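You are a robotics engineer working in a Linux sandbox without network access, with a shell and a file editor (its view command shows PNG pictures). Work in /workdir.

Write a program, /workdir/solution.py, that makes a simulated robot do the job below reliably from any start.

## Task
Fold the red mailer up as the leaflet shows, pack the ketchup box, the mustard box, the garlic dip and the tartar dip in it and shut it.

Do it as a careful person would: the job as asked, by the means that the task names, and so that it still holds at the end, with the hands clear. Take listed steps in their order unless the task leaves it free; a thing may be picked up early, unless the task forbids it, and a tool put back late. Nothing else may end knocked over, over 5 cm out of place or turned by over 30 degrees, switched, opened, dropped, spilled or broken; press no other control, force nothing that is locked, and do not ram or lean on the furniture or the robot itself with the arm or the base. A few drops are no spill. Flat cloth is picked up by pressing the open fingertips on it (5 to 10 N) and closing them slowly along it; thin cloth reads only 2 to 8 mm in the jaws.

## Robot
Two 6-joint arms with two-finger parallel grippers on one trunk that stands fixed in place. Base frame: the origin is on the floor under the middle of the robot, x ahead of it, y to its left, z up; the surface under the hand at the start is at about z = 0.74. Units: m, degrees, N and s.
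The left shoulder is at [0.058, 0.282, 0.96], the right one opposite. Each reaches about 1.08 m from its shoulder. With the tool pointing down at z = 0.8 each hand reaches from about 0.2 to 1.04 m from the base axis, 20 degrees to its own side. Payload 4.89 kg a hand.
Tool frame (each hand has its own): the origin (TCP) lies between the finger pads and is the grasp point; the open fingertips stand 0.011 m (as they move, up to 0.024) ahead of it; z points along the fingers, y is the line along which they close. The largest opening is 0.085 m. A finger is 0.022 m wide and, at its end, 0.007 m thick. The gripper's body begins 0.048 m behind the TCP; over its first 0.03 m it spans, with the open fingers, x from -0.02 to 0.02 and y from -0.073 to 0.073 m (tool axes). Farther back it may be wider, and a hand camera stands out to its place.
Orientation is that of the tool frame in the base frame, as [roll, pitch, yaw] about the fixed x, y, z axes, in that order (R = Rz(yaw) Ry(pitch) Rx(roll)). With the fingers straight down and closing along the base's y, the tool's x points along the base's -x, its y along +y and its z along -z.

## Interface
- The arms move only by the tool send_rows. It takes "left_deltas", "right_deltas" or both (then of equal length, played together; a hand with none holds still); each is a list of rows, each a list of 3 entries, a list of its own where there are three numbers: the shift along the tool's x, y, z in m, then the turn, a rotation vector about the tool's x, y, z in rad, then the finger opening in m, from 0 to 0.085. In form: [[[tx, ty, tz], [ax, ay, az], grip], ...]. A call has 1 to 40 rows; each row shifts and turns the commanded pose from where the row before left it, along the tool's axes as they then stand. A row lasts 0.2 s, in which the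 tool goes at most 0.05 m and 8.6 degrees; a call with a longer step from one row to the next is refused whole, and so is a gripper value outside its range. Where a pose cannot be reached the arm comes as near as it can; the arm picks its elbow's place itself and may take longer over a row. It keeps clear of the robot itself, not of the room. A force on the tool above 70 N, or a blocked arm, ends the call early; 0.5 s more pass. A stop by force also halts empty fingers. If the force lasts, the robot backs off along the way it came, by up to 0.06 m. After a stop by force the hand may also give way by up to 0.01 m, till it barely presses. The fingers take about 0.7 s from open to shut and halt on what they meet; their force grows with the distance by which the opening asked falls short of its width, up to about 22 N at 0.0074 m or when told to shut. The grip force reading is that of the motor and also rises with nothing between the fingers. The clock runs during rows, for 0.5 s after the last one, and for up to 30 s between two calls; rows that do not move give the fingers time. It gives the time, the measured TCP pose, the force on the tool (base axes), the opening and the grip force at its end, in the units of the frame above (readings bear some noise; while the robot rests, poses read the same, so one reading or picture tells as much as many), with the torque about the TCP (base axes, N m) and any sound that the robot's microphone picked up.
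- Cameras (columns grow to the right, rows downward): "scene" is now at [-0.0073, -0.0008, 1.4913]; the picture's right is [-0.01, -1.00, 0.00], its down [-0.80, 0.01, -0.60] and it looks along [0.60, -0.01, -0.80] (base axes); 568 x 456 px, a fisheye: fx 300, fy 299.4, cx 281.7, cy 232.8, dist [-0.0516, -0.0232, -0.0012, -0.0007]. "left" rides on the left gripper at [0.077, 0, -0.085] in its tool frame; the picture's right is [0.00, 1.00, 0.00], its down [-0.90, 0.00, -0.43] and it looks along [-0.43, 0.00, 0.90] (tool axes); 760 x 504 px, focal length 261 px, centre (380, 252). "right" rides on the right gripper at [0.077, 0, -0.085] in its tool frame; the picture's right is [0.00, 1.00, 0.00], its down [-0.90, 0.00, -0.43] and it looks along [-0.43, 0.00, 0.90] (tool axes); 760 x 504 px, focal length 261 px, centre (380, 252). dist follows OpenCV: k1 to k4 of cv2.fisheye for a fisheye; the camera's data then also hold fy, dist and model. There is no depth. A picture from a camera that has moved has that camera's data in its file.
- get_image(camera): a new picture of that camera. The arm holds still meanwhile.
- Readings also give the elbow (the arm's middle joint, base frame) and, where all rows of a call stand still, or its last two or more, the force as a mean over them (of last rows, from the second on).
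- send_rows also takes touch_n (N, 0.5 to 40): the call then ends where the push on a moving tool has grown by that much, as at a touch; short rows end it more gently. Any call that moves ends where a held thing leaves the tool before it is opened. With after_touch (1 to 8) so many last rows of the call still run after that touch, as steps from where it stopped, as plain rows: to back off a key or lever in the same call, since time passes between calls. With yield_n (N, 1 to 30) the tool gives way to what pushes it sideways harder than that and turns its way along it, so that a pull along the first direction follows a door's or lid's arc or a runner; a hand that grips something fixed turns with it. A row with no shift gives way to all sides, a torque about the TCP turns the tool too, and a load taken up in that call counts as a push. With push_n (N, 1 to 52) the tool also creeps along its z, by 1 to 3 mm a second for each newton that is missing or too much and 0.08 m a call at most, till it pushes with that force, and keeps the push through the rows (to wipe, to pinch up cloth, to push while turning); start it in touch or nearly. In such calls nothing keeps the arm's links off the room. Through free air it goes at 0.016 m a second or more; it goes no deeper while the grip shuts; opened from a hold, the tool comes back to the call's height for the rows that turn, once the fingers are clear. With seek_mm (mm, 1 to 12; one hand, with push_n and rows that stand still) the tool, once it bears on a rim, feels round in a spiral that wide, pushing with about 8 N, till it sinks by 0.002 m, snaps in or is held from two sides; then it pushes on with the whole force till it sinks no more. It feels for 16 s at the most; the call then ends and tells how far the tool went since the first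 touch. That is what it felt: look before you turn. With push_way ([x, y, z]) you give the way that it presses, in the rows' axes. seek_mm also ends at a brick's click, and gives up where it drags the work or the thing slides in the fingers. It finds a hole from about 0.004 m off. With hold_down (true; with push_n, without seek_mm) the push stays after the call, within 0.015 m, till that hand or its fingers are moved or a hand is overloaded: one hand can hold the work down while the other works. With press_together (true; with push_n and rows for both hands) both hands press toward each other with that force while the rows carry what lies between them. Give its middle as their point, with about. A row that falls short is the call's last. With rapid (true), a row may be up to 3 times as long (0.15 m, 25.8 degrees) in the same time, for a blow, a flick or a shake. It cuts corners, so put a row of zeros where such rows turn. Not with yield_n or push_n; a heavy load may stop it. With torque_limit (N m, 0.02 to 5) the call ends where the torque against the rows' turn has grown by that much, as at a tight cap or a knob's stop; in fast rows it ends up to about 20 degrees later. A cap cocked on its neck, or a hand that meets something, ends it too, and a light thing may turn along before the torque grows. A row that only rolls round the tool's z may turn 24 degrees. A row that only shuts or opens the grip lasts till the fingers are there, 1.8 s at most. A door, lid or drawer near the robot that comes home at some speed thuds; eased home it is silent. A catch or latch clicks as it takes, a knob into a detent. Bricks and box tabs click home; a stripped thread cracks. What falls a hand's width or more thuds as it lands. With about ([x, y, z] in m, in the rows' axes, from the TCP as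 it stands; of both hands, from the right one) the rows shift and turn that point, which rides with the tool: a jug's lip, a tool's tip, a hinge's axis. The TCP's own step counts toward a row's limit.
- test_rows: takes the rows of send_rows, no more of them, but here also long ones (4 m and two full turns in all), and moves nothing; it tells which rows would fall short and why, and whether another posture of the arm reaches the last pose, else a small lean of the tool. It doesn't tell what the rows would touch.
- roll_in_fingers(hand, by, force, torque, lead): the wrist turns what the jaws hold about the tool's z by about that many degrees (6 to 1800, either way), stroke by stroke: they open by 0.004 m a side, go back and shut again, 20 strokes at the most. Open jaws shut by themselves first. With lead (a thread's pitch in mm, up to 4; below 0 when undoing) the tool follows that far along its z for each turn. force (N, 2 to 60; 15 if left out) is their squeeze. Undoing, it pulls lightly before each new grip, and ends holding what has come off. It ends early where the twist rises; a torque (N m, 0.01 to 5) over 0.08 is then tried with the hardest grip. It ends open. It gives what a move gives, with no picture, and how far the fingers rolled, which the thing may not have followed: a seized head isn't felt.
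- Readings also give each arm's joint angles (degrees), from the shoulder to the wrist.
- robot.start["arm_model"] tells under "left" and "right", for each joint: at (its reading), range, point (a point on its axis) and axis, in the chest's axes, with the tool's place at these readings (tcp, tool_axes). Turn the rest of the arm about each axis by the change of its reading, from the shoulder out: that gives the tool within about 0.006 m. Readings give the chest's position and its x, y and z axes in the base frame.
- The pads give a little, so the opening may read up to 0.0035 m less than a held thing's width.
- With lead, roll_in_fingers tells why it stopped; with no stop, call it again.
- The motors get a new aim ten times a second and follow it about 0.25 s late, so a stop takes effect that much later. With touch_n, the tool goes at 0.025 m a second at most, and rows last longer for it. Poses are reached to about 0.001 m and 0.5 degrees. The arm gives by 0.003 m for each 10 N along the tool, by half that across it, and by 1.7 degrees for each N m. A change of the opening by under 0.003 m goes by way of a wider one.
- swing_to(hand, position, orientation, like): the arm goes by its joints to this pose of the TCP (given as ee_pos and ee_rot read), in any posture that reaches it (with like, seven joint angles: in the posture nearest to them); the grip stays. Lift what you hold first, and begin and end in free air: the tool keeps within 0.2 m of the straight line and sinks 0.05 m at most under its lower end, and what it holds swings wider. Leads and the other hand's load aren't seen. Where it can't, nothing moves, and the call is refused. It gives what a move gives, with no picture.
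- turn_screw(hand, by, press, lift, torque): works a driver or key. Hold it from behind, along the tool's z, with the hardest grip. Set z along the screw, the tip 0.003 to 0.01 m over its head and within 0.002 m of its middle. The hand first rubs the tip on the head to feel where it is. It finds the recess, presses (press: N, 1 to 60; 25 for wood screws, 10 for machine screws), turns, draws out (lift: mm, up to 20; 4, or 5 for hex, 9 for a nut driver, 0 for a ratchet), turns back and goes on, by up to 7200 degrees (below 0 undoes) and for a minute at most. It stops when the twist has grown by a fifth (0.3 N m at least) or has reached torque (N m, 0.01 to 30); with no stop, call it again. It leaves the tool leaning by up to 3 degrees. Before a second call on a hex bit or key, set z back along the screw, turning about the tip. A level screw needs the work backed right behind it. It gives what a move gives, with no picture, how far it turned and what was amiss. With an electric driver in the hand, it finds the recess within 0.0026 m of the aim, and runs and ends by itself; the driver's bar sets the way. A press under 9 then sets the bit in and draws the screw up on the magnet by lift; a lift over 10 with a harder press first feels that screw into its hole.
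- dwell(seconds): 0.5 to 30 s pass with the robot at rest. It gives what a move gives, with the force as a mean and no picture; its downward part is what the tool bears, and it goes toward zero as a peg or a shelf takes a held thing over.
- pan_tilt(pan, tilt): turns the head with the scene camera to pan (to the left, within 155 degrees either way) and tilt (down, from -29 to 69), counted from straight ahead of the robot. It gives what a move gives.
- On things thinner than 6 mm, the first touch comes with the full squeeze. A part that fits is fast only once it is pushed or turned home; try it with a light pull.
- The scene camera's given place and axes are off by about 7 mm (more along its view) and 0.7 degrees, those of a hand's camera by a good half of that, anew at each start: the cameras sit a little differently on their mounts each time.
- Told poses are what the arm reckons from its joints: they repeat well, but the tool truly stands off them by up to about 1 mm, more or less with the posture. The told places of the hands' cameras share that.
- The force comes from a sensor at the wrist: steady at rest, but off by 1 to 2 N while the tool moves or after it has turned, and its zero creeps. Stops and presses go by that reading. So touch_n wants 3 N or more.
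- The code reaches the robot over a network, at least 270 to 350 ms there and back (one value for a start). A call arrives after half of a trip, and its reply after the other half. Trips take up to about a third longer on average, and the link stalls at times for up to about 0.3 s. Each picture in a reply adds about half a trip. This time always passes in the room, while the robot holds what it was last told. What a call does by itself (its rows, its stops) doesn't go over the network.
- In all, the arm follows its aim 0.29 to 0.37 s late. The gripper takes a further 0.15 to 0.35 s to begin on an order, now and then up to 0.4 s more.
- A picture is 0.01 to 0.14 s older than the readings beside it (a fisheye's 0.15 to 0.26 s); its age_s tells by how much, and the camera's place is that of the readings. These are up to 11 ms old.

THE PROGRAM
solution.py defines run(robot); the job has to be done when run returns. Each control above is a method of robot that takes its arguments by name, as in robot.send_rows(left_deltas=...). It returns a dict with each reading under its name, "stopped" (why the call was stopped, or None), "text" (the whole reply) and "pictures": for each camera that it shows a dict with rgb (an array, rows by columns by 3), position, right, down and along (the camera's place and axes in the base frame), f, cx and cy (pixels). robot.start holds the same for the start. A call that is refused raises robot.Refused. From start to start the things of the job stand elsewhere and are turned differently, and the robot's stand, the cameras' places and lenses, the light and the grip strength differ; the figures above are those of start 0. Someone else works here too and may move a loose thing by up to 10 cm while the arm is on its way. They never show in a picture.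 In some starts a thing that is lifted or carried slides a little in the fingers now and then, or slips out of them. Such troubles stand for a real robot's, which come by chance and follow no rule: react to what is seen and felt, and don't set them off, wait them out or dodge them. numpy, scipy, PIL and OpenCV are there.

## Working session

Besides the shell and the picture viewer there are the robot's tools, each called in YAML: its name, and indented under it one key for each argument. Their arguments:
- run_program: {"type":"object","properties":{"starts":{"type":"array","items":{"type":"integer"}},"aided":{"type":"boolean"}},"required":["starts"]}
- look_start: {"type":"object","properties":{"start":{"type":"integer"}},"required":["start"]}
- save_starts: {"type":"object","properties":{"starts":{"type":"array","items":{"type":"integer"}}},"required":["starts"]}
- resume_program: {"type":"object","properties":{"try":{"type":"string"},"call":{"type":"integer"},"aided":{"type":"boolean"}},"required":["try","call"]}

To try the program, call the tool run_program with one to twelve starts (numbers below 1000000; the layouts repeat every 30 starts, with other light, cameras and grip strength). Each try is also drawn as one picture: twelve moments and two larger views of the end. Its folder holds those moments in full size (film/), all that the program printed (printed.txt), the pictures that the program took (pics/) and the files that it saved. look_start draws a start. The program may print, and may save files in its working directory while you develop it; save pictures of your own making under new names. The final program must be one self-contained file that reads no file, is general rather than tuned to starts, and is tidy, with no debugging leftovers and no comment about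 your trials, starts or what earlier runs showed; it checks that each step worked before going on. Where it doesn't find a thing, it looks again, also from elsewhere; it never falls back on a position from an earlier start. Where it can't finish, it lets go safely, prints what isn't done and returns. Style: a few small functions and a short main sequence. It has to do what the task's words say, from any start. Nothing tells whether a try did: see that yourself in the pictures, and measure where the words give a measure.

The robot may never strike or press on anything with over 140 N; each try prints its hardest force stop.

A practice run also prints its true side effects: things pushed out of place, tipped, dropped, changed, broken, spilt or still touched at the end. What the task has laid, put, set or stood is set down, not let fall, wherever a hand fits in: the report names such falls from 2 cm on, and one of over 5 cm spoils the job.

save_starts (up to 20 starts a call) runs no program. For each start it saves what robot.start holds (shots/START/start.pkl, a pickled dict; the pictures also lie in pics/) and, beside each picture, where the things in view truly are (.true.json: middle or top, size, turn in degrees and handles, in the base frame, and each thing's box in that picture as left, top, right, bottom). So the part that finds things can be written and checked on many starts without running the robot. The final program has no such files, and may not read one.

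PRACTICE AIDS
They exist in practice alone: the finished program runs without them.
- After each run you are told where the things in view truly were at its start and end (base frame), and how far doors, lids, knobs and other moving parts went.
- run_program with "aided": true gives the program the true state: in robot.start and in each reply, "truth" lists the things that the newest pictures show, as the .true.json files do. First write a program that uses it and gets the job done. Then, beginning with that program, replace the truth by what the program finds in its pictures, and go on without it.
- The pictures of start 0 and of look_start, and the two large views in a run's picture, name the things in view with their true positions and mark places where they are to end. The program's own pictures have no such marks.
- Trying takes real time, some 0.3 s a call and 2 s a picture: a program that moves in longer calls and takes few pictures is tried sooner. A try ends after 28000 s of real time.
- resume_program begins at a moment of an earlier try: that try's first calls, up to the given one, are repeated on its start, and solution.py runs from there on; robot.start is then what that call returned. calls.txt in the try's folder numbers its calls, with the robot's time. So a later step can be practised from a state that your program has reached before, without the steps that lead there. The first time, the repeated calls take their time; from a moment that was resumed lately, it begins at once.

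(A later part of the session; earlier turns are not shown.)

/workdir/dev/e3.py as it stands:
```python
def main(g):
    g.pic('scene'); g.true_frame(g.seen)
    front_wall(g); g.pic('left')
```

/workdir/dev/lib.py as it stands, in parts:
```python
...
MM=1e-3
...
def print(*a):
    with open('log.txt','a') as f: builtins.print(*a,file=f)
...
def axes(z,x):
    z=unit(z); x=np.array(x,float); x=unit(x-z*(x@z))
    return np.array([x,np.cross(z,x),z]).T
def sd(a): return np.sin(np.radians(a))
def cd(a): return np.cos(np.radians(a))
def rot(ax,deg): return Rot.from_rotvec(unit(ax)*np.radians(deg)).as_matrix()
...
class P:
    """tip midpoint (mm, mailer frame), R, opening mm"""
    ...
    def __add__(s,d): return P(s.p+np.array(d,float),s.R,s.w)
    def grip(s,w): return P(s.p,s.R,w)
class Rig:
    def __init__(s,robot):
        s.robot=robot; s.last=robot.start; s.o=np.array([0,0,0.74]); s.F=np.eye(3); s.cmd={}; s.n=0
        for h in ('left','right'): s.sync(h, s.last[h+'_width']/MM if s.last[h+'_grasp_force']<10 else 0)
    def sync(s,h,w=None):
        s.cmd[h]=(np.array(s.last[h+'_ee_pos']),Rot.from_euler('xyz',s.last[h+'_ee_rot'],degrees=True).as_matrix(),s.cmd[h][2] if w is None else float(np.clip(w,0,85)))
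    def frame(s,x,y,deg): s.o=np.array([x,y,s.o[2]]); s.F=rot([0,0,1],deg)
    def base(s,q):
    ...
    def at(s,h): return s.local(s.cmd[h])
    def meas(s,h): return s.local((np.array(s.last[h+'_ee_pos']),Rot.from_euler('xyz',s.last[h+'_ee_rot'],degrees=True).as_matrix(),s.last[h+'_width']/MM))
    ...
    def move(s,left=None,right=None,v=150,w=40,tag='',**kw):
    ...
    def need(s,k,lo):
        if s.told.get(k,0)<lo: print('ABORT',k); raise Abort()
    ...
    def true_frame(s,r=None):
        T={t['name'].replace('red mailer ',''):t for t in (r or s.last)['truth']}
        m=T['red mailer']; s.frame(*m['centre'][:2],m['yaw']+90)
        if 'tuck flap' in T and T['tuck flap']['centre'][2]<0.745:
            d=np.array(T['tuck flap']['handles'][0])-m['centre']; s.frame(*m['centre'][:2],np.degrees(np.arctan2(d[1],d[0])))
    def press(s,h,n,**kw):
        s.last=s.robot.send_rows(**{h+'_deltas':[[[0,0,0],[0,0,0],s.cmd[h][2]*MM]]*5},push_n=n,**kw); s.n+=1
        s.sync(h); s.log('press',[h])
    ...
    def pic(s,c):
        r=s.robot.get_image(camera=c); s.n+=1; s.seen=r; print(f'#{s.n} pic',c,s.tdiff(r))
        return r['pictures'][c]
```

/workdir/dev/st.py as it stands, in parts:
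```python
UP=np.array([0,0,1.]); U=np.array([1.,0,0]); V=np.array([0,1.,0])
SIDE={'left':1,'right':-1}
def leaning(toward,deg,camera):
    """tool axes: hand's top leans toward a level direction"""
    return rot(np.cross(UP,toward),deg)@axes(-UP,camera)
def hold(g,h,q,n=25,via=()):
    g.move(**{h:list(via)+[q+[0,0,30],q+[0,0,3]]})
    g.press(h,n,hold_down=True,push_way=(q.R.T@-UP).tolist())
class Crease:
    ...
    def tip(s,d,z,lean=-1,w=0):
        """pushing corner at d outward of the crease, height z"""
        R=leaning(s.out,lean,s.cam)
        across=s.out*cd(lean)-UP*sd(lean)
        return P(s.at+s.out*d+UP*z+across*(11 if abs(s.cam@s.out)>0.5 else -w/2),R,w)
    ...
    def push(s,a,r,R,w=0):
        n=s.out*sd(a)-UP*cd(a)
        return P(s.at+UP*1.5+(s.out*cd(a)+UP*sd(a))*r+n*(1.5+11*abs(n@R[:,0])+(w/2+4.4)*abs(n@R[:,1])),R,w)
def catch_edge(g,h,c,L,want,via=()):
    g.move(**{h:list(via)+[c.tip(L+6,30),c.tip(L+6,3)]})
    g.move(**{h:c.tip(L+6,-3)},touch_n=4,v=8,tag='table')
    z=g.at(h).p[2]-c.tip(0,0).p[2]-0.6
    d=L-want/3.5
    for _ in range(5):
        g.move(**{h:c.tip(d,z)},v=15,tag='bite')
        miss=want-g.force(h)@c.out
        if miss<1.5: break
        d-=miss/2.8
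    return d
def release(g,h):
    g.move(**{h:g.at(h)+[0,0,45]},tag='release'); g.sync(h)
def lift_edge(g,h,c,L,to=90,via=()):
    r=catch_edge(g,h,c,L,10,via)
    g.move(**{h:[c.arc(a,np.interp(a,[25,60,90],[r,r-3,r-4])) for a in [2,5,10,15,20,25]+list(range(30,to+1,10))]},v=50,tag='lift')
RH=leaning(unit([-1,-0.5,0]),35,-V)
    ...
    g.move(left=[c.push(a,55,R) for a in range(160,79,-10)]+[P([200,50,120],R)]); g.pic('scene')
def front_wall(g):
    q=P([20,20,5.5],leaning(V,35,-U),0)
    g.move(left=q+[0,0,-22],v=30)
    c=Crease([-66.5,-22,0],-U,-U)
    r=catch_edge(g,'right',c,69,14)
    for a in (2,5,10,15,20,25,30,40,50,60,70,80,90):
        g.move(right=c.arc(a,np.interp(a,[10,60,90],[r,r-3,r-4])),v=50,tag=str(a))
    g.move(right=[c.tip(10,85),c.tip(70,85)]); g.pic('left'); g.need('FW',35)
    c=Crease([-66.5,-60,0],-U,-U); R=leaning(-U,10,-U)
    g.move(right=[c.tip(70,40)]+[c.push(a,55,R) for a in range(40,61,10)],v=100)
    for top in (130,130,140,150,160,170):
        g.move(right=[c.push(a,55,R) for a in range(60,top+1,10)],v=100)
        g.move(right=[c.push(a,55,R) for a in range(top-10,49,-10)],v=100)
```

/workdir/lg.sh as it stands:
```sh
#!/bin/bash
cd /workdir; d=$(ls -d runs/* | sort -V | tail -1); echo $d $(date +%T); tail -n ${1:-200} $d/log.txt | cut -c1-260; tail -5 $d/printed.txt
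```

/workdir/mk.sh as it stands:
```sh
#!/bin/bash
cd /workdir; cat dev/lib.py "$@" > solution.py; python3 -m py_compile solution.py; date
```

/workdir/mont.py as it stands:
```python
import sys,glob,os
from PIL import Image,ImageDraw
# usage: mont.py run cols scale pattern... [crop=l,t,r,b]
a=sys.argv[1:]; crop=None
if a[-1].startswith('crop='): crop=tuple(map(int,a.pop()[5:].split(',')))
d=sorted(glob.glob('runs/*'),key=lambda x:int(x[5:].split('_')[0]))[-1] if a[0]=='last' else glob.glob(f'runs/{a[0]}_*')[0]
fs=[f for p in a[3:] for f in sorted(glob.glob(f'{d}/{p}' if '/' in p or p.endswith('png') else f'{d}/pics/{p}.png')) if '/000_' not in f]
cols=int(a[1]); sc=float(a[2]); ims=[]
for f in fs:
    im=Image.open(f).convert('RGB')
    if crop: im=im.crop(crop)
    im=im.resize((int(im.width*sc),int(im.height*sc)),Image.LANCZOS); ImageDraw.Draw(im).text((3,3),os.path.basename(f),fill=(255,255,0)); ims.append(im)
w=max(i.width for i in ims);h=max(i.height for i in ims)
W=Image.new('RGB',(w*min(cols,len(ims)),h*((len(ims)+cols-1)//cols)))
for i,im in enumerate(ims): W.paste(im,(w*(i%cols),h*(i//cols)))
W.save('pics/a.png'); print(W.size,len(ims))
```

resume_program:
  try: "runs/023_start9"
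  call: 29
  aided: true

```text
start 9: the program ran to its end; ended at 104 s after 24 calls; force stops 0; side effects: sampler is still touched; picture: runs/024_start9/film.png
truly, at the start (base frame, m): red mailer middle [0.483, 0.184, 0.741], turned -85.0 degrees; ketchup box middle [0.513, -0.283, 0.758], turned 139.0 degrees; red mailer inside top [0.487, 0.184, 0.743], turned -85.0 degrees; mustard box middle [0.576, -0.226, 0.758], turned 139.0 degrees; garlic dip middle [0.613, -0.373, 0.758], turned 49.0 degrees; tartar dip middle [0.668, -0.31, 0.758], turned 49.0 degrees; red mailer back wall middle [0.584, 0.192, 0.741], turned to -0.0 degrees (shut 90.0, open 0.0); red mailer right back ear middle [0.594, 0.058, 0.741], turned to 0.0 degrees (shut 90.0, open 0.0); red mailer right outer wall middle [0.495, 0.041, 0.741], turned to 0.0 degrees (shut 90.0, open 0.0); red mailer right wall top middle [0.498, 0.003, 0.741], turned to 0.0 degrees (shut 90.0, open 0.0); red mailer lid middle [0.683, 0.201, 0.741], turned to 0.0 degrees (shut 90.0, open 0.0); red mailer right lid wing middle [0.694, 0.078, 0.741], turned to 0.0 degrees (shut 90.0, open 0.0); red mailer right inner wall middle [0.501, -0.034, 0.741], turned to 0.0 degrees (shut 90.0, open 0.0); red mailer front wall middle [0.383, 0.175, 0.741], turned to 0.0 degrees (shut 90.0, open 0.0); red mailer right front ear middle [0.395, 0.041, 0.741], turned to -0.0 degrees (shut 90.0, open 0.0); red mailer left back ear middle [0.571, 0.327, 0.741], turned to 0.0 degrees (shut 90.0, open 0.0)
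truly, at the end (base frame, m): red mailer middle [0.499, 0.186, 0.741], turned -84.0 degrees; ketchup box middle [0.513, -0.283, 0.758], turned 139.0 degrees; red mailer inside top [0.503, 0.186, 0.743], turned -84.0 degrees; mustard box middle [0.576, -0.226, 0.758], turned 139.0 degrees; garlic dip middle [0.613, -0.373, 0.758], turned 49.0 degrees; tartar dip middle [0.668, -0.31, 0.758], turned 49.0 degrees; red mailer back wall middle [0.571, 0.194, 0.776], turned to 80.0 degrees (shut 90.0, open 0.0); red mailer left outer wall middle [0.484, 0.328, 0.742], turned to 0.0 degrees (shut 90.0, open 0.0); red mailer front wall middle [0.399, 0.175, 0.742], turned to 0.2 degrees (shut 90.0, open 0.0); red mailer left front ear middle [0.386, 0.309, 0.742], turned to 0.0 degrees (shut 90.0, open 0.0); red mailer left wall top middle [0.48, 0.366, 0.742], turned to -0.0 degrees (shut 90.0, open 0.0); red mailer lid middle [0.61, 0.198, 0.865], turned to -20.9 degrees (shut 90.0, open 0.0); red mailer right front ear middle [0.414, 0.041, 0.742], turned to 0.0 degrees (shut 90.0, open 0.0); red mailer left lid wing middle [0.598, 0.32, 0.866], turned to 0.2 degrees (shut 90.0, open 0.0); red mailer right outer wall middle [0.514, 0.044, 0.741], turned to 0.0 degrees (shut 90.0, open 0.0); red mailer right back ear middle [0.599, 0.064, 0.772], turned to -27.8 degrees (shut 90.0, open 0.0)
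truly, parts that move: red mailer back wall turns from 90 (shut) to 0 (open) degrees: -0 at the start, -0 to 81.1 on the way, 80 at the end; red mailer right back ear turns from 90 (shut) to 0 (open) degrees: 0 at the start, -32 to 0 on the way, -27.8 at the end; red mailer right outer wall turns from 90 (shut) to 0 (open) degrees: 0 at the start, 0 to 0 on the way, 0 at the end; red mailer right wall top turns from 90 (shut) to 0 (open) degrees: 0 at the start, 0 to 0 on the way, -0 at the end; red mailer lid turns from 90 (shut) to 0 (open) degrees: 0 at the start, -20.9 to 0 on the way, -20.9 at the end; red mailer right lid wing turns from 90 (shut) to 0 (open) degrees: 0 at the start, 0 to 0.3 on the way, 0.3 at the end; red mailer right inner wall turns from 90 (shut) to 0 (open) degrees: 0 at the start, 0 to 0 on the way, -0 at the end; red mailer front wall turns from 90 (shut) to 0 (open) degrees: 0 at the start, 0 to 4.8 on the way, 0.2 at the end
```

```bash
cd /workdir; ./lg.sh; python3 mont.py last 2 1 '*left'
```

```text
runs/024_start9 22:37:03
#1 pic scene BW=81 L=-21 LBE=-32 M=(483,184,742,-85,0) RBE=-32
#2 76s  |l [19.3,19.6,4.2] e[-0.7,-0.4,20.7] w0.0 F[-9.9,-0.8,62.2] M=(483,184,741,-85,0)
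#3 78s  |r [-152.1,-22.0,3.5] e[0.4,0.0,0.3] w0.0 F[-0.3,-0.5,0.2] (l[-10,-1,62]) 
#4 80s table |r [-151.6,-22.0,-0.1] e[0.0,0.0,0.0] w0.0 F[-0.1,-1.1,2.8] TOUCH LBE=-31 M=(484,184,741,-85,0)
#5 81s bite |r [-144.8,-21.8,-0.0] e[-2.3,0.2,0.7] w0.0 F[-5.6,-1.4,5.5] M=(485,184,741,-85,0) RBE=-31
#6 82s bite |r [-141.7,-22.5,-0.0] e[-2.2,-0.5,0.7] w0.0 F[-6.6,-0.7,5.0] LBE=-30 M=(488,185,741,-85,0) RBE=-30
#7 84s bite |r [-139.0,-21.8,0.1] e[-2.1,0.2,0.8] w0.0 F[-6.3,-1.6,4.7] BW=80 M=(490,185,741,-85,0)
#8 85s bite |r [-136.3,-21.8,-0.1] e[-2.2,0.2,0.6] w0.0 F[-6.6,-1.1,4.6] LBE=-29 M=(493,185,741,-84,0) RBE=-29
#9 86s bite |r [-133.7,-22.0,-0.0] e[-2.3,0.0,0.7] w0.0 F[-6.4,0.1,4.8] M=(495,186,741,-84,0) RBE=-28
#10 87s 2 |r [-131.1,-21.9,0.5] e[-2.3,0.1,-1.5] w0.0 F[-3.7,-0.5,-0.2] (l[2,1,6]) LBE=-28 M=(498,186,741,-84,0)
#11 88s 5 |r [-130.2,-22.5,3.0] e[-1.5,-0.5,-1.7] w0.0 F[-2.4,0.3,-0.8] (l[3,0,6]) FW=2 M=(499,186,741,-84,0)
#12 89s 10 |r [-129.5,-22.8,7.1] e[-1.3,-0.8,-2.0] w0.0 F[-3.7,0.0,-2.2] (l[3,0,6]) FW=5
#13 91s 15 |r [-127.6,-22.1,13.1] e[-0.5,-0.1,-0.3] w0.0 F[0.3,-0.1,-0.4] (l[2,0,6]) FW=0
#14 92s 20 |r [-126.3,-21.8,17.6] e[-0.7,0.2,-0.0] w0.0 F[-0.3,0.0,-0.4] (l[2,1,6]) 
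#15 94s 25 |r [-124.5,-21.5,21.8] e[-0.7,0.5,0.2] w0.0 F[0.3,-0.1,-0.1] (l[3,1,5]) 
#16 95s 30 |r [-122.4,-22.2,24.9] e[-0.8,-0.2,-0.5] w0.0 F[0.0,0.0,-0.5] (l[3,1,6]) 
#17 96s 40 |r [-117.2,-22.5,32.2] e[-0.9,-0.5,-0.1] w0.0 F[0.0,0.4,-0.4] (l[2,1,6]) 
#18 97s 50 |r [-111.0,-22.0,38.6] e[-0.9,-0.0,0.4] w0.0 F[-0.3,-0.1,-0.1] 
#19 98s 60 |r [-103.9,-21.9,42.8] e[-1.0,0.1,0.0] w0.0 F[-0.2,0.4,-0.1] (l[2,1,6]) 
#20 99s 70 |r [-96.2,-22.1,46.0] e[-0.9,-0.1,-0.2] w0.0 F[-0.2,0.0,-0.1] (l[2,0,6]) 
#21 101s 80 |r [-88.3,-21.8,48.3] e[-1.0,0.2,-0.0] w0.0 F[-0.1,0.2,-0.1] (l[2,1,7]) 
#22 102s 90 |r [-80.1,-21.9,48.7] e[-1.1,0.1,-0.3] w0.0 F[-0.3,0.1,0.1] (l[1,1,6]) 
#23 104s  |r [-148.9,-22.6,85.0] e[-1.4,-0.6,-0.2] w0.0 F[0.6,0.2,0.0] (l[2,1,6]) 
#24 pic left 
ABORT FW
(760, 504) 1
```

```bash
cd /workdir
python3 - <<'E'
s=open('dev/st.py').read()
s=s.replace("""    g.move(**{h:list(via)+[q+[0,0,30],q+[0,0,3]]})
    g.press(h,n,hold_down=True,push_way=(q.R.T@-UP).tolist())""","""    g.move(**{h:list(via)+[q+[0,0,30],q+[0,0,4],q,q+[0,0,-n/6],q+[0,0,-n/3]]},tag='hold')""")
s=s.replace("""    g.move(**{h:list(via)+[c.tip(L+6,30),c.tip(L+6,3)]})
    g.move(**{h:c.tip(L+6,-3)},touch_n=4,v=8,tag='table')
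    z=g.at(h).p[2]-c.tip(0,0).p[2]-0.6
""","""    g.move(**{h:list(via)+[c.tip(L+6,30),c.tip(L+6,4),c.tip(L+6,-2.5)]},tag='table')
    z=g.meas(h).p[2]-c.tip(0,0).p[2]-0.6
""")
s=s.replace("d=L-want/3.5","d=L-want/3.2")
s=s.replace("""    g.move(**{h:g.at(h)+[0,0,45]},tag='release'); g.sync(h)""","""    g.move(**{h:g.at(h)+[0,0,35]},tag='release')""")
s=s.replace("q+[0,0,-22]","q+[0,0,-14]")
open('dev/st.py','w').write(s)
E
./mk.sh dev/st.py dev/e3.py; python3 -c "
import json
print([[t['centre'][2] for t in json.load(open(f'shots/{i}/pics/000_scene.true.json')) if t['name']=='red mailer'] for i in range(30)])" 2>&1 | tail -1
```

```text
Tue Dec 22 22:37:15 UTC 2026
TypeError: string indices must be integers, not 'str'
```

resume_program:
  try: "runs/023_start9"
  call: 29
  aided: true

```text
start 9: the program ran to its end; ended at 136 s after 34 calls; force stops 0; side effects: sampler is still touched; picture: runs/025_start9/film.png
truly, at the start (base frame, m): red mailer middle [0.483, 0.184, 0.741], turned -85.0 degrees; ketchup box middle [0.513, -0.283, 0.758], turned 139.0 degrees; red mailer inside top [0.487, 0.184, 0.743], turned -85.0 degrees; mustard box middle [0.576, -0.226, 0.758], turned 139.0 degrees; garlic dip middle [0.613, -0.373, 0.758], turned 49.0 degrees; tartar dip middle [0.668, -0.31, 0.758], turned 49.0 degrees; red mailer back wall middle [0.584, 0.192, 0.741], turned to -0.0 degrees (shut 90.0, open 0.0); red mailer right back ear middle [0.594, 0.058, 0.741], turned to 0.0 degrees (shut 90.0, open 0.0); red mailer right outer wall middle [0.495, 0.041, 0.741], turned to 0.0 degrees (shut 90.0, open 0.0); red mailer right wall top middle [0.498, 0.003, 0.741], turned to 0.0 degrees (shut 90.0, open 0.0); red mailer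 lid middle [0.683, 0.201, 0.741], turned to 0.0 degrees (shut 90.0, open 0.0); red mailer right lid wing middle [0.694, 0.078, 0.741], turned to 0.0 degrees (shut 90.0, open 0.0); red mailer right inner wall middle [0.501, -0.034, 0.741], turned to 0.0 degrees (shut 90.0, open 0.0); red mailer front wall middle [0.383, 0.175, 0.741], turned to 0.0 degrees (shut 90.0, open 0.0); red mailer right front ear middle [0.395, 0.041, 0.741], turned to -0.0 degrees (shut 90.0, open 0.0); red mailer left back ear middle [0.571, 0.327, 0.741], turned to 0.0 degrees (shut 90.0, open 0.0)
truly, at the end (base frame, m): red mailer middle [0.486, 0.185, 0.741], turned -84.0 degrees; ketchup box middle [0.513, -0.283, 0.758], turned 139.0 degrees; red mailer inside top [0.49, 0.185, 0.743], turned -84.0 degrees; mustard box middle [0.576, -0.226, 0.758], turned 139.0 degrees; garlic dip middle [0.613, -0.373, 0.758], turned 49.0 degrees; tartar dip middle [0.668, -0.31, 0.758], turned 49.0 degrees; red mailer back wall middle [0.558, 0.192, 0.776], turned to 81.0 degrees (shut 90.0, open 0.0); red mailer right front ear middle [0.413, 0.048, 0.774], turned to -37.2 degrees (shut 90.0, open 0.0); red mailer front wall middle [0.419, 0.178, 0.776], turned to 88.1 degrees (shut 90.0, open 0.0); red mailer left outer wall middle [0.472, 0.327, 0.742], turned to 0.0 degrees (shut 90.0, open 0.0); red mailer lid middle [0.595, 0.195, 0.866], turned to -20.8 degrees (shut 90.0, open 0.0); red mailer left front ear middle [0.388, 0.305, 0.774], turned to -37.2 degrees (shut 90.0, open 0.0); red mailer left wall top middle [0.469, 0.365, 0.742], turned to -0.0 degrees (shut 90.0, open 0.0); red mailer right outer wall middle [0.5, 0.042, 0.742], turned to 0.0 degrees (shut 90.0, open 0.0);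 red mailer left lid wing middle [0.584, 0.318, 0.867], turned to 0.2 degrees (shut 90.0, open 0.0); red mailer right back ear middle [0.585, 0.063, 0.772], turned to -31.2 degrees (shut 90.0, open 0.0)
truly, parts that move: red mailer back wall turns from 90 (shut) to 0 (open) degrees: -0 at the start, -0 to 81.1 on the way, 81 at the end; red mailer right back ear turns from 90 (shut) to 0 (open) degrees: 0 at the start, -32 to 0 on the way, -31.2 at the end; red mailer right outer wall turns from 90 (shut) to 0 (open) degrees: 0 at the start, 0 to 0 on the way, 0 at the end; red mailer right wall top turns from 90 (shut) to 0 (open) degrees: 0 at the start, 0 to 0 on the way, -0 at the end; red mailer lid turns from 90 (shut) to 0 (open) degrees: 0 at the start, -20.8 to 0 on the way, -20.8 at the end; red mailer right lid wing turns from 90 (shut) to 0 (open) degrees: 0 at the start, 0 to 0.3 on the way, 0.3 at the end; red mailer right inner wall turns from 90 (shut) to 0 (open) degrees: 0 at the start, 0 to 0 on the way, -0 at the end; red mailer front wall turns from 90 (shut) to 0 (open) degrees: 0 at the start, 0 to 161.3 on the way, 88.1 at the end
```

```bash
cd /workdir; ./lg.sh; python3 mont.py last 2 1 '*left'
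```

```text
runs/025_start9 22:40:13
#1 pic scene BW=81 L=-21 LBE=-32 M=(483,184,742,-85,0) RBE=-32
#2 75s  |l [19.4,19.6,4.2] e[-0.6,-0.4,12.7] w0.0 F[-6.3,-0.6,37.9] M=(483,184,741,-85,0)
#3 77s table |r [-152.5,-21.4,-0.1] e[-0.0,0.6,2.2] w0.0 F[-0.9,-1.1,5.4] (l[-6,0,37]) 
#4 78s bite |r [-146.2,-22.1,0.2] e[-4.1,-0.1,0.9] w0.0 F[-11.7,-0.1,5.6] (l[-5,0,37]) 
#5 80s bite |r [-145.9,-22.3,0.2] e[-4.6,-0.3,0.9] w0.0 F[-12.7,-0.3,5.4] (l[-4,0,36]) M=(484,184,741,-85,0)
#6 81s 2 |r [-145.9,-22.3,0.6] e[-4.6,-0.3,-1.8] w0.0 F[-9.4,-1.4,-0.5] (l[-4,0,37]) 
#7 82s 5 |r [-145.7,-22.4,4.5] e[-4.5,-0.4,-1.3] w0.0 F[-9.3,-1.2,-0.9] (l[-4,0,36]) FW=4
#8 83s 10 |r [-144.5,-22.5,9.9] e[-3.9,-0.5,-1.4] w0.0 F[-9.9,-1.8,-1.3] (l[-3,0,36]) FW=8
#9 84s 15 |r [-143.6,-22.6,14.2] e[-4.4,-0.6,-2.5] w0.0 F[-9.9,-2.0,-2.1] (l[-3,-1,36]) FW=12
#10 85s 20 |r [-141.9,-22.9,19.2] e[-4.6,-0.9,-2.7] w0.0 F[-9.9,-1.9,-2.0] (l[-3,-1,36]) FW=16 M=(485,184,741,-85,0)
#11 87s 25 |r [-139.8,-23.0,24.9] e[-4.7,-1.0,-2.0] w0.0 F[-11.2,-1.7,-0.4] (l[-1,-1,36]) FW=21
#12 88s 30 |r [-137.5,-23.0,30.7] e[-5.1,-1.0,-1.0] w0.0 F[-10.9,-3.0,0.2] (l[-2,-1,36]) FW=26
#13 89s 40 |r [-131.1,-22.9,41.0] e[-5.2,-0.9,0.6] w0.0 F[-15.1,-2.7,5.0] (l[-1,-1,35]) FW=36
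#14 90s 50 |r [-123.8,-22.9,49.8] e[-5.7,-0.9,2.0] w0.0 F[-15.4,-3.6,9.7] (l[0,-1,35]) FW=46
#15 92s 60 |r [-113.7,-22.5,58.0] e[-4.5,-0.5,4.4] w0.0 F[-13.3,-4.8,13.2] (l[-1,-1,35]) FW=56 M=(485,185,741,-85,0)
#16 93s 70 |r [-102.5,-22.6,64.1] e[-2.9,-0.6,6.1] w0.0 F[-10.9,-5.6,15.7] (l[0,0,35]) FW=67 LBE=-31
#17 95s 80 |r [-90.7,-22.5,67.9] e[-1.3,-0.5,7.2] w0.0 F[-7.8,-5.7,18.0] (l[0,0,35]) FW=78 RBE=-31
#18 96s 90 |r [-79.5,-22.4,69.6] e[-0.5,-0.4,8.1] w0.0 F[-4.6,-4.4,17.9] (l[0,0,35]) FW=87
#19 98s  |r [-147.8,-22.2,85.9] e[-0.3,-0.2,0.7] w0.0 F[0.6,-0.2,0.3] (l[-1,0,35]) FW=42
#20 pic left 
#21 100s  |r [-104.3,-60.2,43.1] e[-0.0,-0.2,-0.2] w0.0 F[-1.4,0.3,0.0] (l[-1,-1,36]) FW=63
#22 103s  |r [-38.3,-59.8,50.5] e[-0.6,0.2,1.4] w0.0 F[-3.7,-1.0,1.0] (l[-1,-1,36]) FW=127
#23 106s  |r [-110.2,-60.2,37.5] e[0.1,-0.2,0.9] w0.0 F[0.8,0.0,0.9] (l[-1,-1,36]) FW=64
#24 108s  |r [-38.1,-60.2,50.9] e[-0.4,-0.2,1.7] w0.0 F[-3.5,-0.6,0.9] (l[-1,-1,36]) FW=127
#25 111s  |r [-110.5,-60.5,36.6] e[-0.2,-0.5,0.0] w0.0 F[0.4,-0.6,0.2] (l[-1,0,36]) FW=68
#26 114s  |r [-29.9,-60.1,44.1] e[-1.0,-0.1,1.8] w0.0 F[-5.5,1.1,2.5] (l[0,0,36]) FW=136 LFE=-3 RFE=-3
#27 116s  |r [-110.1,-60.6,37.4] e[0.2,-0.6,0.8] w0.0 F[0.2,-0.2,1.0] (l[-1,0,36]) FW=73 LFE=-1 RFE=-1
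#28 119s  |r [-25.2,-60.0,37.1] e[-3.7,0.0,3.6] w0.0 F[-12.3,-0.3,7.7] (l[1,0,35]) FW=144 LFE=-16 M=(486,185,741,-85,0) RFE=-16
#29 122s  |r [-109.9,-60.0,36.6] e[0.4,-0.0,0.0] w0.0 F[0.2,-0.4,0.9] (l[0,0,36]) FW=78 LFE=-6 RFE=-6
#30 125s  |r [-20.0,-59.7,31.5] e[-4.0,0.3,7.9] w0.0 F[-15.3,-2.2,16.9] (l[2,0,36]) FW=150 LFE=-34 RFE=-34
#31 129s  |r [-110.0,-60.4,37.3] e[0.3,-0.4,0.7] w0.0 F[0.6,-0.5,1.0] (l[1,0,36]) FW=83 LFE=-24 RFE=-24
#32 132s  |r [-14.5,-59.9,20.4] e[-1.9,0.1,7.8] w0.0 F[-10.9,-3.0,16.4] (l[2,-1,34]) FW=161 LFE=-77 M=(486,185,741,-84,0) RFE=-77
#33 135s  |r [-110.4,-60.3,36.7] e[-0.1,-0.3,0.1] w0.0 F[0.4,-0.4,0.8] (l[0,0,36]) FW=88 LFE=-37 RFE=-37
#34 pic left 
(1520, 504) 2
```

View /workdir/runs/025_start9/film.png

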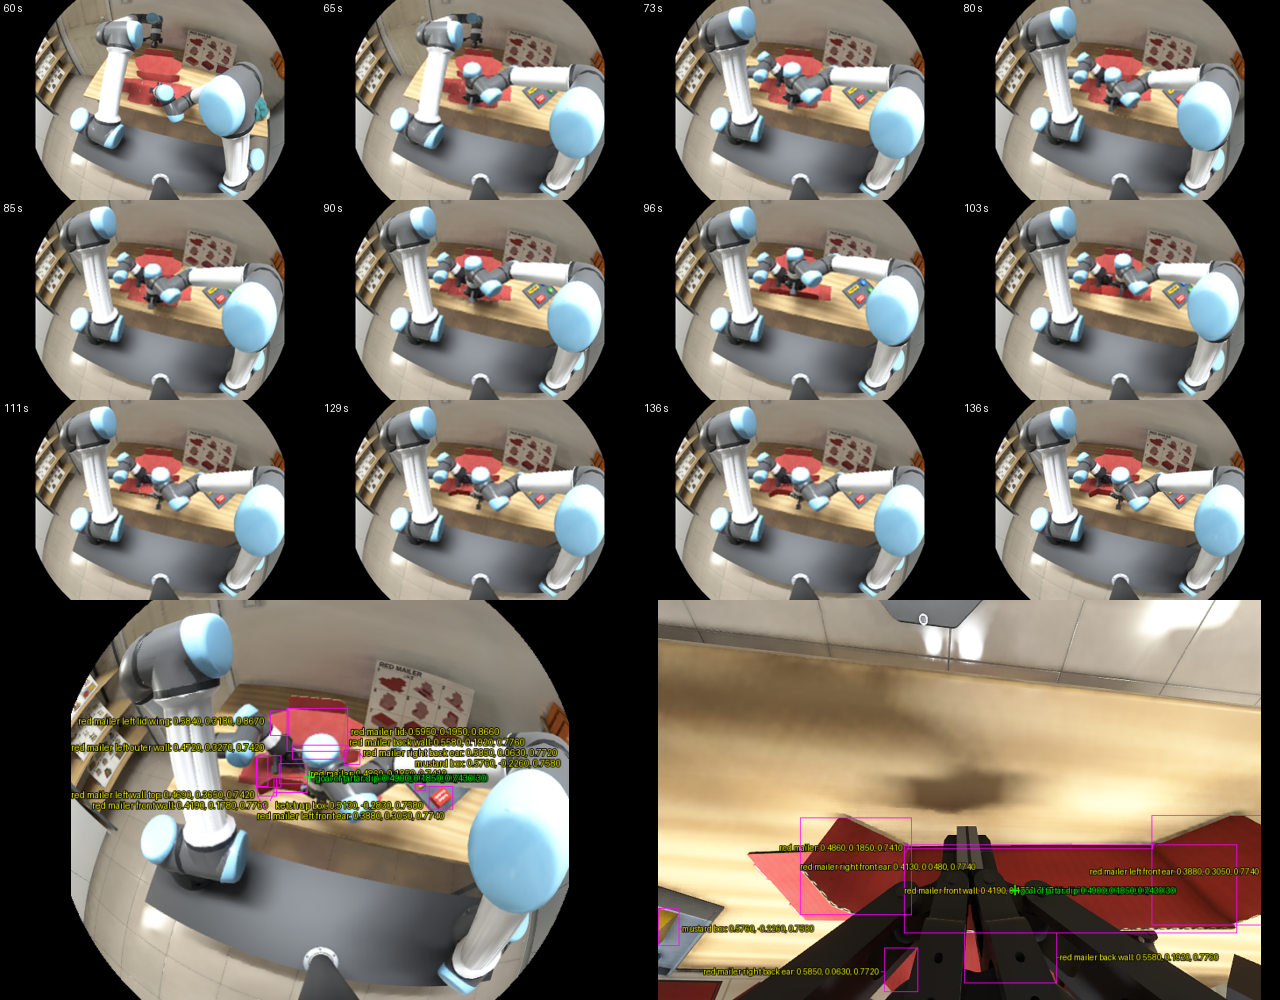

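```bash
cd /workdir
python3 - <<'E'
s=open('dev/lib.py').read()
s=s.replace("    def sync(s,h,w=None):","""        for h in ('left','right'):
            f=np.array(s.last[h+'_contact_force'])
            if np.linalg.norm(f)>10: s.cmd[h]=(s.cmd[h][0]-[0,0,f[2]/3*MM],)+s.cmd[h][1:]
    def sync(s,h,w=None):""")
s=s.replace("""        if 'tuck flap' in T and T['tuck flap']['centre'][2]<0.745:
            d=np.array(T['tuck flap']['handles'][0])-m['centre']; s.frame(*m['centre'][:2],np.degrees(np.arctan2(d[1],d[0])))""","""        num=den=0
        for k,a in (('tuck flap',0),('lid',0),('back wall',0),('front wall',180),('left outer wall',90),('left wall top',90),('left inner wall',90),('right outer wall',-90),('right wall top',-90),('right inner wall',-90)):
            if k in T:
                d=np.array(T[k]['centre'])-m['centre']; w=d[0]**2+d[1]**2
                num+=w*((np.degrees(np.arctan2(d[1],d[0]))-a-m['yaw']-90+180)%360-180); den+=w
        s.frame(*m['centre'][:2],m['yaw']+90+num/(den+0.003))""")
open('dev/lib.py','w').write(s)
s=open('dev/st.py').read()
a=s.index('def front_wall')
s=s.replace("def lift_edge(g,h,c,L,to=90,via=()):","def lift_edge(g,h,c,L,to=90,via=(),n=13):").replace("catch_edge(g,h,c,L,10,via)","catch_edge(g,h,c,L,n,via)").replace("[25,60,90],[r,r-3,r-4]","[10,30,60,90],[r,r-1.2,r-2,r-2]")
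a=s.index('def front_wall')
s=s[:a]+'''def front_wall(g):
    release(g,'right')
    g.move(right=[P([-150,-22,40],axes(-UP,-U))])
    q=P([20,20,4.2],leaning(V,35,-U),0)
    hold(g,'left',q,38,via=[P([190,230,150],leaning(V,10,V),0),P([0,230,150],q.R),q+[-20,30,100]])
    c=Crease([-66.5,-22,0],-U,-U)
    lift_edge(g,'right',c,69,90)
    g.move(right=[c.tip(10,85),c.tip(70,85)]); g.pic('left'); g.need('FW',35)
    c=Crease([-66.5,-60,0],-U,-U); R=leaning(-U,10,-U)
    g.move(right=[c.tip(70,40)]+[c.push(a,55,R) for a in range(40,171,10)],v=100)
    g.move(right=[c.push(a,55,R) for a in range(160,59,-20)],v=100)
OTHER={'left':'right','right':'left'}
def ear(g,h,end,top=165):
    out=V*SIDE[h]; e=U*end; hinge=e*66.5+out*105+UP*15
    def at(a):
        R=rot(np.cross(UP,-e),np.interp(a,[70,130],[0,15]))@leaning(out,np.interp(a,[50,110],[50,25]),-U)
        n=e*cd(a)+out*sd(a)
        return P(hinge+(out*cd(a)-e*sd(a))*43+n*(1.5+11*abs(n@R[:,0])+4.4*abs(n@R[:,1])),R)
    first=P(e*130+out*148+UP*15,at(0).R)
    g.move(**{h:[first+out*60+UP*80-e*130,first+out*60+UP*40,first+out*40,first]+[at(a) for a in range(0,91,15)]})
    g.move(**{h:[at(a) for a in np.linspace(105,top,5)]},v=100)
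    g.move(**{h:[at(top-20),at(top-40),at(100),at(75),at(75)+out*30+UP*70]})
def hold_floor(g,h,via=()):
    out=V*SIDE[h]; q=P(out*50+UP*4.9,leaning(out,10,out))
    hold(g,h,q,36,via=list(via)+[q+[0,0,100]])
def side_wall(g,h):
    out=V*SIDE[h]
    c=Crease(out*180.7,out,out)
    lift_edge(g,h,c,70.3,90,via=[c.tip(76,100)],n=10)
    R=leaning(out,35,-U)
    g.move(**{h:[c.tip(10,90),c.tip(70,90),P(out*265+UP*60,R)]}); g.pic('scene')
    def way(a): return out*cd(a)+UP*sd(a)
    def at(wall,fold,lean,outer=None,w=0):
        R=leaning(out,lean,-U); n=way(wall+fold-90); across=way(-lean)
        finger=out*108.3+UP*1.5+way(wall)*69+way(wall+fold/2)*6.7+way(wall+fold)*42+n*(1.5+2.2*abs(n@across))
        if outer: w=outer-finger@out-2.2
        return P(finger+across*(2.2+w/2),R,w)
    g.move(**{h:[P(out*255+UP*28,R)]+[at(0,f,35) for f in (35,50,60)]+[at(a,68,35-a*0.5) for a in (5,15,30)]},v=80)
    g.move(**{h:[at(45,68,12,w=15),at(60,68,0,w=30)]},v=80)
    g.move(**{h:[at(75,70,0,w=45),at(90,72,0,w=55)]},v=80); g.pic(h)
    g.move(**{h:[at(90,90,0,120),at(90,105,0,120),at(90,120,0,116)]},v=40)
    g.move(**{h:[at(90,f,0,110) for f in (135,150)]},v=25); g.pic(h)
    g.move(**{h:[at(90,f,0,110) for f in (165,180)]},v=25)
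    g.move(**{h:at(90,180,0,110).grip(0)}); g.pic(h)
'''
open('dev/st.py','w').write(s)
E
cat > dev/e3.py <<'E'
def main(g):
    g.pic('scene'); g.true_frame(g.seen)
    g.move(right=g.at('right')+[-10,0,70])
    ear(g,'right',-1); ear(g,'right',1); g.pic('scene')
    g.move(left=[g.at('left')+[0,0,110],P([0,210,100],leaning(V,50,-U))])
    hold_floor(g,'right')
    ear(g,'left',-1); ear(g,'left',1); g.pic('scene'); g.true_frame(g.seen)
    side_wall(g,'left')
E
./mk.sh dev/st.py dev/e3.py; tail -1 runs/025_start9/calls.txt
```

```text
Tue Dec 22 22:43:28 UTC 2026
63 135.8 s get_image
```

resume_program:
  try: "runs/025_start9"
  call: 62
  aided: true

```text
start 9: the program crashed; ended at 138 s after 2 calls; force stops 0; side effects: sampler is still touched; picture: runs/026_start9/film.png
truly, at the start (base frame, m): red mailer middle [0.483, 0.184, 0.741], turned -85.0 degrees; ketchup box middle [0.513, -0.283, 0.758], turned 139.0 degrees; red mailer inside top [0.487, 0.184, 0.743], turned -85.0 degrees; mustard box middle [0.576, -0.226, 0.758], turned 139.0 degrees; garlic dip middle [0.613, -0.373, 0.758], turned 49.0 degrees; tartar dip middle [0.668, -0.31, 0.758], turned 49.0 degrees; red mailer back wall middle [0.584, 0.192, 0.741], turned to -0.0 degrees (shut 90.0, open 0.0); red mailer right back ear middle [0.594, 0.058, 0.741], turned to 0.0 degrees (shut 90.0, open 0.0); red mailer right outer wall middle [0.495, 0.041, 0.741], turned to 0.0 degrees (shut 90.0, open 0.0); red mailer right wall top middle [0.498, 0.003, 0.741], turned to 0.0 degrees (shut 90.0, open 0.0); red mailer lid middle [0.683, 0.201, 0.741], turned to 0.0 degrees (shut 90.0, open 0.0); red mailer right lid wing middle [0.694, 0.078, 0.741], turned to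 0.0 degrees (shut 90.0, open 0.0); red mailer right inner wall middle [0.501, -0.034, 0.741], turned to 0.0 degrees (shut 90.0, open 0.0); red mailer front wall middle [0.383, 0.175, 0.741], turned to 0.0 degrees (shut 90.0, open 0.0); red mailer right front ear middle [0.395, 0.041, 0.741], turned to -0.0 degrees (shut 90.0, open 0.0); red mailer left back ear middle [0.571, 0.327, 0.741], turned to 0.0 degrees (shut 90.0, open 0.0)
truly, at the end (base frame, m): red mailer middle [0.486, 0.185, 0.741], turned -84.0 degrees; ketchup box middle [0.513, -0.283, 0.758], turned 139.0 degrees; mustard box middle [0.576, -0.226, 0.758], turned 139.0 degrees; garlic dip middle [0.613, -0.373, 0.758], turned 49.0 degrees; tartar dip middle [0.668, -0.31, 0.758], turned 49.0 degrees; red mailer back wall middle [0.558, 0.192, 0.776], turned to 81.0 degrees (shut 90.0, open 0.0); red mailer front wall middle [0.419, 0.178, 0.776], turned to 88.1 degrees (shut 90.0, open 0.0); red mailer left outer wall middle [0.472, 0.327, 0.742], turned to 0.0 degrees (shut 90.0, open 0.0); red mailer left back ear middle [0.56, 0.323, 0.772], turned to -31.3 degrees (shut 90.0, open 0.0); red mailer right front ear middle [0.413, 0.048, 0.774], turned to -37.2 degrees (shut 90.0, open 0.0); red mailer lid middle [0.595, 0.195, 0.866], turned to -20.8 degrees (shut 90.0, open 0.0); red mailer left front ear middle [0.388, 0.305, 0.774], turned to -37.2 degrees (shut 90.0, open 0.0); red mailer left wall top middle [0.469, 0.365, 0.742], turned to -0.0 degrees (shut 90.0, open 0.0); red mailer left lid wing middle [0.584, 0.318, 0.867], turned to 0.2 degrees (shut 90.0, open 0.0); red mailer right back ear middle [0.585, 0.063, 0.772], turned to -31.2 degrees (shut 90.0, open 0.0); red mailer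 right outer wall middle [0.5, 0.042, 0.742], turned to 0.0 degrees (shut 90.0, open 0.0)
truly, parts that move: red mailer back wall turns from 90 (shut) to 0 (open) degrees: -0 at the start, -0 to 81.1 on the way, 81 at the end; red mailer right back ear turns from 90 (shut) to 0 (open) degrees: 0 at the start, -32 to 0 on the way, -31.2 at the end; red mailer right outer wall turns from 90 (shut) to 0 (open) degrees: 0 at the start, 0 to 0 on the way, 0 at the end; red mailer right wall top turns from 90 (shut) to 0 (open) degrees: 0 at the start, 0 to 0 on the way, -0 at the end; red mailer lid turns from 90 (shut) to 0 (open) degrees: 0 at the start, -20.8 to 0 on the way, -20.8 at the end; red mailer right lid wing turns from 90 (shut) to 0 (open) degrees: 0 at the start, 0 to 0.3 on the way, 0.3 at the end; red mailer right inner wall turns from 90 (shut) to 0 (open) degrees: 0 at the start, 0 to 0 on the way, -0 at the end; red mailer front wall turns from 90 (shut) to 0 (open) degrees: 0 at the start, 0 to 161.3 on the way, 88.1 at the end
Traceback (most recent call last):
  File "solution.py", line 21, in run
    try: main(g)
         ~~~~^^^
  File "solution.py", line 216, in main
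    ear(g,'right',-1); ear(g,'right',1); g.pic('scene')
    ~~~^^^^^^^^^^^^^^
  File "solution.py", line 188, in ear
    g.move(**{h:[first+out*60+UP*80-e*130,first+out*60+UP*40,first+out*40,first]+[at(a) for a in range(0,91,15)]})
                 ~~~~~~~~~~~~~~~~~~^~~~~~
TypeError: unsupported operand type(s) for -: 'P' and 'float'
```

```bash
cd /workdir; ./lg.sh; python3 mont.py last 3 0.7 '*'
```

```text
runs/026_start9 22:46:54
#1 pic scene BW=81 FW=88 L=-21 LBE=-31 LFE=-37 M=(486,185,741,-84,0) RBE=-31 RFE=-37
#2 138s  |r [-122.7,-60.3,107.1] e[1.4,-0.1,0.4] w0.0 F[0.5,0.1,0.3] (l[0,-1,36]) 
    ~~~^^^^^^^^^^^^^^
  File "solution.py", line 188, in ear
    g.move(**{h:[first+out*60+UP*80-e*130,first+out*60+UP*40,first+out*40,first]+[at(a) for a in range(0,91,15)]})
                 ~~~~~~~~~~~~~~~~~~^~~~~~
TypeError: unsupported operand type(s) for -: 'P' and 'float'
(397, 319) 1
```

```bash
cd /workdir; python3 - <<'E'
import pickle
d=pickle.load(open('shots/9/start.pkl','rb'))
print(d.keys()); print(d['arm_model']['left']); print({k:(v if k!='rgb' else v.shape) for k,v in d['pictures']['scene'].items()})
import json
t=json.load(open('shots/9/pics/000_scene.true.json')); print(type(t), list(t)[:5]); print(str(t)[:900])
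E
```

```text
dict_keys(['stopped', 'text', 'time_s', 'left_ee_pos', 'left_ee_rot', 'left_contact_force', 'left_ft_torque', 'left_width', 'left_grasp_force', 'left_joint angles', 'left_elbow', 'right_ee_pos', 'right_ee_rot', 'right_contact_force', 'right_ft_torque', 'right_width', 'right_grasp_force', 'right_joint angles', 'right_elbow', 'chest position', 'chest axes', 'head pan, tilt', 'pictures', 'arm_model'])
{'at': [17.38, 11.56, 0.0, 99.56, 111.12, 89.98, 17.39], 'range': [[-170.0, 170.0], [-95.0, 112.0], [0.0, 0.0], [2.0, 164.0], [-66.0, 273.0], [-170.0, 170.0], [-175.0, 175.0]], 'point': [[0.06, 0.42, 0.0], [0.0188, 0.2883, 0.0], [0.0188, 0.2883, 0.0], [0.1392, 0.3879, 0.4164], [0.4882, 0.2787, 0.2751], [0.4503, 0.1575, 0.2751], [0.5457, 0.1276, 0.1751]], 'axis': [[0.0, 0.0, -1.0], [0.2986, 0.9544, 0.0], [0.0, 0.0, 0.0], [0.2986, 0.9544, 0.0], [-0.2986, -0.9544, 0.0], [0.9544, -0.2986, 0.0], [0.0001, 0.0003, 1.0]], 'slides': [False, False, False, False, False, False, False], 'tcp': [0.5457, 0.1275, 0.0331], 'tool_axes': [[-1.0, -0.0002, 0.0001], [-0.0002, 1.0, -0.0003], [-0.0001, -0.0003, -1.0]]}
{'position': array([-2.9000e-03,  7.0000e-04,  1.4971e+00]), 'right': array([ 0.0084, -1.    ,  0.    ]), 'down': array([-0.7564, -0.0064, -0.654 ]), 'along': array([ 0.654 ,  0.0055, -0.7565]), 'f': 300.0, 'cx': 281.7, 'cy': 232.8, 'fy': 299.4, 'dist': array([-0.0516, -0.0232, -0.0012, -0.0007]), 'model': 'fisheye', 'age_s': 0.218, 'rgb': (456, 568, 3)}
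<class 'dict'> ['time_s', 'things']
{'time_s': 0.0, 'things': [{'name': 'red mailer', 'centre': [0.483, 0.184, 0.741], 'size': [0.216, 0.133, 0.003], 'yaw': -85.0, 'tilt': 0, 'foot_top_z': [0.74, 0.743], 'box': [187, 252, 261, 294]}, {'name': 'ketchup box', 'centre': [0.513, -0.283, 0.758], 'size': [0.075, 0.05, 0.02], 'yaw': 139.0, 'tilt': 0, 'foot_top_z': [0.748, 0.768], 'box': [363, 249, 388, 275]}, {'name': 'red mailer inside', 'top': [0.487, 0.184, 0.743], 'size': [0.172, 0.106], 'yaw': -85.0}, {'name': 'mustard box', 'centre': [0.576, -0.226, 0.758], 'size': [0.11, 0.028, 0.021], 'yaw': 139.0, 'tilt': 0, 'foot_top_z': [0.748, 0.769], 'box': [343, 231, 368, 259]}, {'name': 'garlic dip', 'centre': [0.613, -0.373, 0.758], 'size': [0.052, 0.052, 0.021], 'yaw': 49.0, 'tilt': 0, 'foot_top_z': [0.748, 0.769], 'box': [387, 229, 403, 244]}, {'name': 'tartar dip', 'centre': [0.668, -0.31, 0.758], 'size': [0.052, 0.052, 0.021],
```

```bash
cd /workdir; cat > dry.py <<'E'
"""kinematic dry run: dry.py [start] ; warns on reach, limits, arm-arm distance"""
import sys,pickle,json,copy,os,runpy,numpy as np
from scipy.spatial.transform import Rotation as Rot
class Arm:
    def __init__(s,m,chest,q):
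        s.m={k:np.array(v,float) for k,v in m.items()}; s.c=np.array(chest); s.q=np.array(q,float)
    def fk(s,q):
        m=s.m; R=np.eye(3); t=s.c.copy(); pts=[]; ax=[]
        for i in range(7):
            pts.append(R@m['point'][i]+t); ax.append(R@m['axis'][i])
            Ri=Rot.from_rotvec(m['axis'][i]*np.radians(q[i]-m['at'][i])).as_matrix()
            t=t+R@(m['point'][i]-Ri@m['point'][i]); R=R@Ri
        return R@m['tcp']+t,R@m['tool_axes'].T,np.array(pts),np.array(ax)
    def ik(s,p,R):
        for _ in range(12):
            p0,R0,pts,ax=s.fk(s.q); e=np.r_[p-p0,0.3*Rot.from_matrix(R@R0.T).as_rotvec()]
            if np.linalg.norm(e)<3e-4: break
            J=np.c_[np.cross(ax,p0-pts),0.3*ax].T
            s.q=np.clip(s.q+np.degrees(J.T@np.linalg.solve(J@J.T+1e-5*np.eye(6),e)).clip(-15,15),*s.m['range'].T)
        s.pts=pts; s.p=p0; s.R=R0
        return np.linalg.norm(e)
    def balls(s):
        P=s.pts; z=s.R[:,2]; up=P[1]+(P[3]-P[0]); up=P[3]+(P[1]-P[0])*0.95
        w2=s.p-z*0.242
        segs=[(P[1],up,.06),(P[3],P[4],.05),(P[4],P[5],.05),(P[5],w2,.05),(w2,s.p-z*0.09,.045)]
        return np.array([np.r_[a+(b-a)*t,r] for a,b,r in segs for t in np.linspace(0,1,7)])
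class Robot:
    class Refused(Exception): pass
    def __init__(s,n):
        s.start=pickle.load(open(f'/workdir/shots/{n}/start.pkl','rb')); s.start['truth']=json.load(open(f'/workdir/shots/{n}/pics/000_scene.true.json'))['things']
        s.r=dict(s.start); s.r['text']=''; s.n=0
        s.arm={h:Arm(s.r['arm_model'][h],s.r['chest position'],s.r[h+'_joint angles']) for h in ('left','right')}
        s.pose={h:(np.array(s.r[h+'_ee_pos']),Rot.from_euler('xyz',s.r[h+'_ee_rot'],degrees=True).as_matrix()) for h in s.arm}
        for h in s.arm: s.arm[h].ik(*s.pose[h])
    def out(s,dt):
        s.n+=1; s.r['time_s']+=dt+0.4
        for h,(p,R) in s.pose.items(): s.r[h+'_ee_pos']=p.tolist(); s.r[h+'_ee_rot']=Rot.from_matrix(R).as_euler('xyz',degrees=True).tolist(); s.r[h+'_joint angles']=s.arm[h].q.round().tolist()
        return dict(s.r)
    def send_rows(s,left_deltas=None,right_deltas=None,**kw):
        rows={h:r for h,r in (('left',left_deltas),('right',right_deltas)) if r}; N=len(next(iter(rows.values()))); warn={}
        assert 1<=N<=40 and all(len(r)==N for r in rows.values()); json.dumps(rows)
        for i in range(N):
            for h,r in rows.items():
                t,a,w=r[i]; assert np.linalg.norm(t)<=0.05 and np.linalg.norm(a)<=np.radians(8.6) and 0<=w<=0.085,r[i]
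                p,R=s.pose[h]; s.pose[h]=(p+R@t,R@Rot.from_rotvec(a).as_matrix()); s.r[h+'_width']=w
                e=s.arm[h].ik(*s.pose[h])
                if e>0.004: warn[h+' unreachable']=(i,round(e,3),s.arm[h].q.round().tolist())
                b=s.arm[h].balls()[14:]
                if (b[:,0]-b[:,3]).min()<0.13: warn[h+' near trunk']=round((b[:,0]-b[:,3]).min(),3)
                if (b[:,0]+b[:,3]).max()>0.95: warn[h+' far']=max(warn.get(h+' far',0),round((b[:,0]+b[:,3]).max(),3))
                if (b[:,2]-b[:,3]).min()<0.76: warn[h+' low']=round((b[:,2]-b[:,3]).min(),3)
            A,B=s.arm['left'].balls(),s.arm['right'].balls()
            d=(np.linalg.norm(A[:,None,:3]-B[None,:,:3],axis=2)-A[:,None,3]-B[None,:,3]).min()
            if d<0.04: warn['arms']=min(warn.get('arms',(9,0)),(round(d,3),i))
        if warn: print('  call',s.n+1,str(warn).replace('np.float64',''))
        return s.out(N*0.2+0.5)
    def get_image(s,camera): r=s.out(0.1); r['pictures']=s.start['pictures']; return r
    def pan_tilt(s,**k): return s.out(1)
    def dwell(s,seconds): return s.out(seconds)
if __name__=='__main__':
    os.makedirs('/tmp/dry',exist_ok=True); os.chdir('/tmp/dry'); open('log.txt','w')
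    m=runpy.run_path('/workdir/solution.py'); m['Rig'].need=lambda *a:None
    for n in sys.argv[1:] or ['9']:
        r=Robot(n); m['run'](r); print('dry',n,'ok: calls',r.n,'time',round(r.r['time_s']))
E
sed -i 's/    def grip(s,w)/    def __sub__(s,d): return s+(-np.array(d,float))\n    def grip(s,w)/' dev/lib.py
cat > mk.sh <<'E'
#!/bin/bash
cd /workdir; cat dev/lib.py "$@" > solution.py; python3 dry.py 2>&1 | tail -15; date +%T
E
./mk.sh dev/st.py dev/e3.py
```

```text
  call 12 {'left near trunk': (0.128)}
dry 9 ok: calls 37 time 86
22:47:22
```

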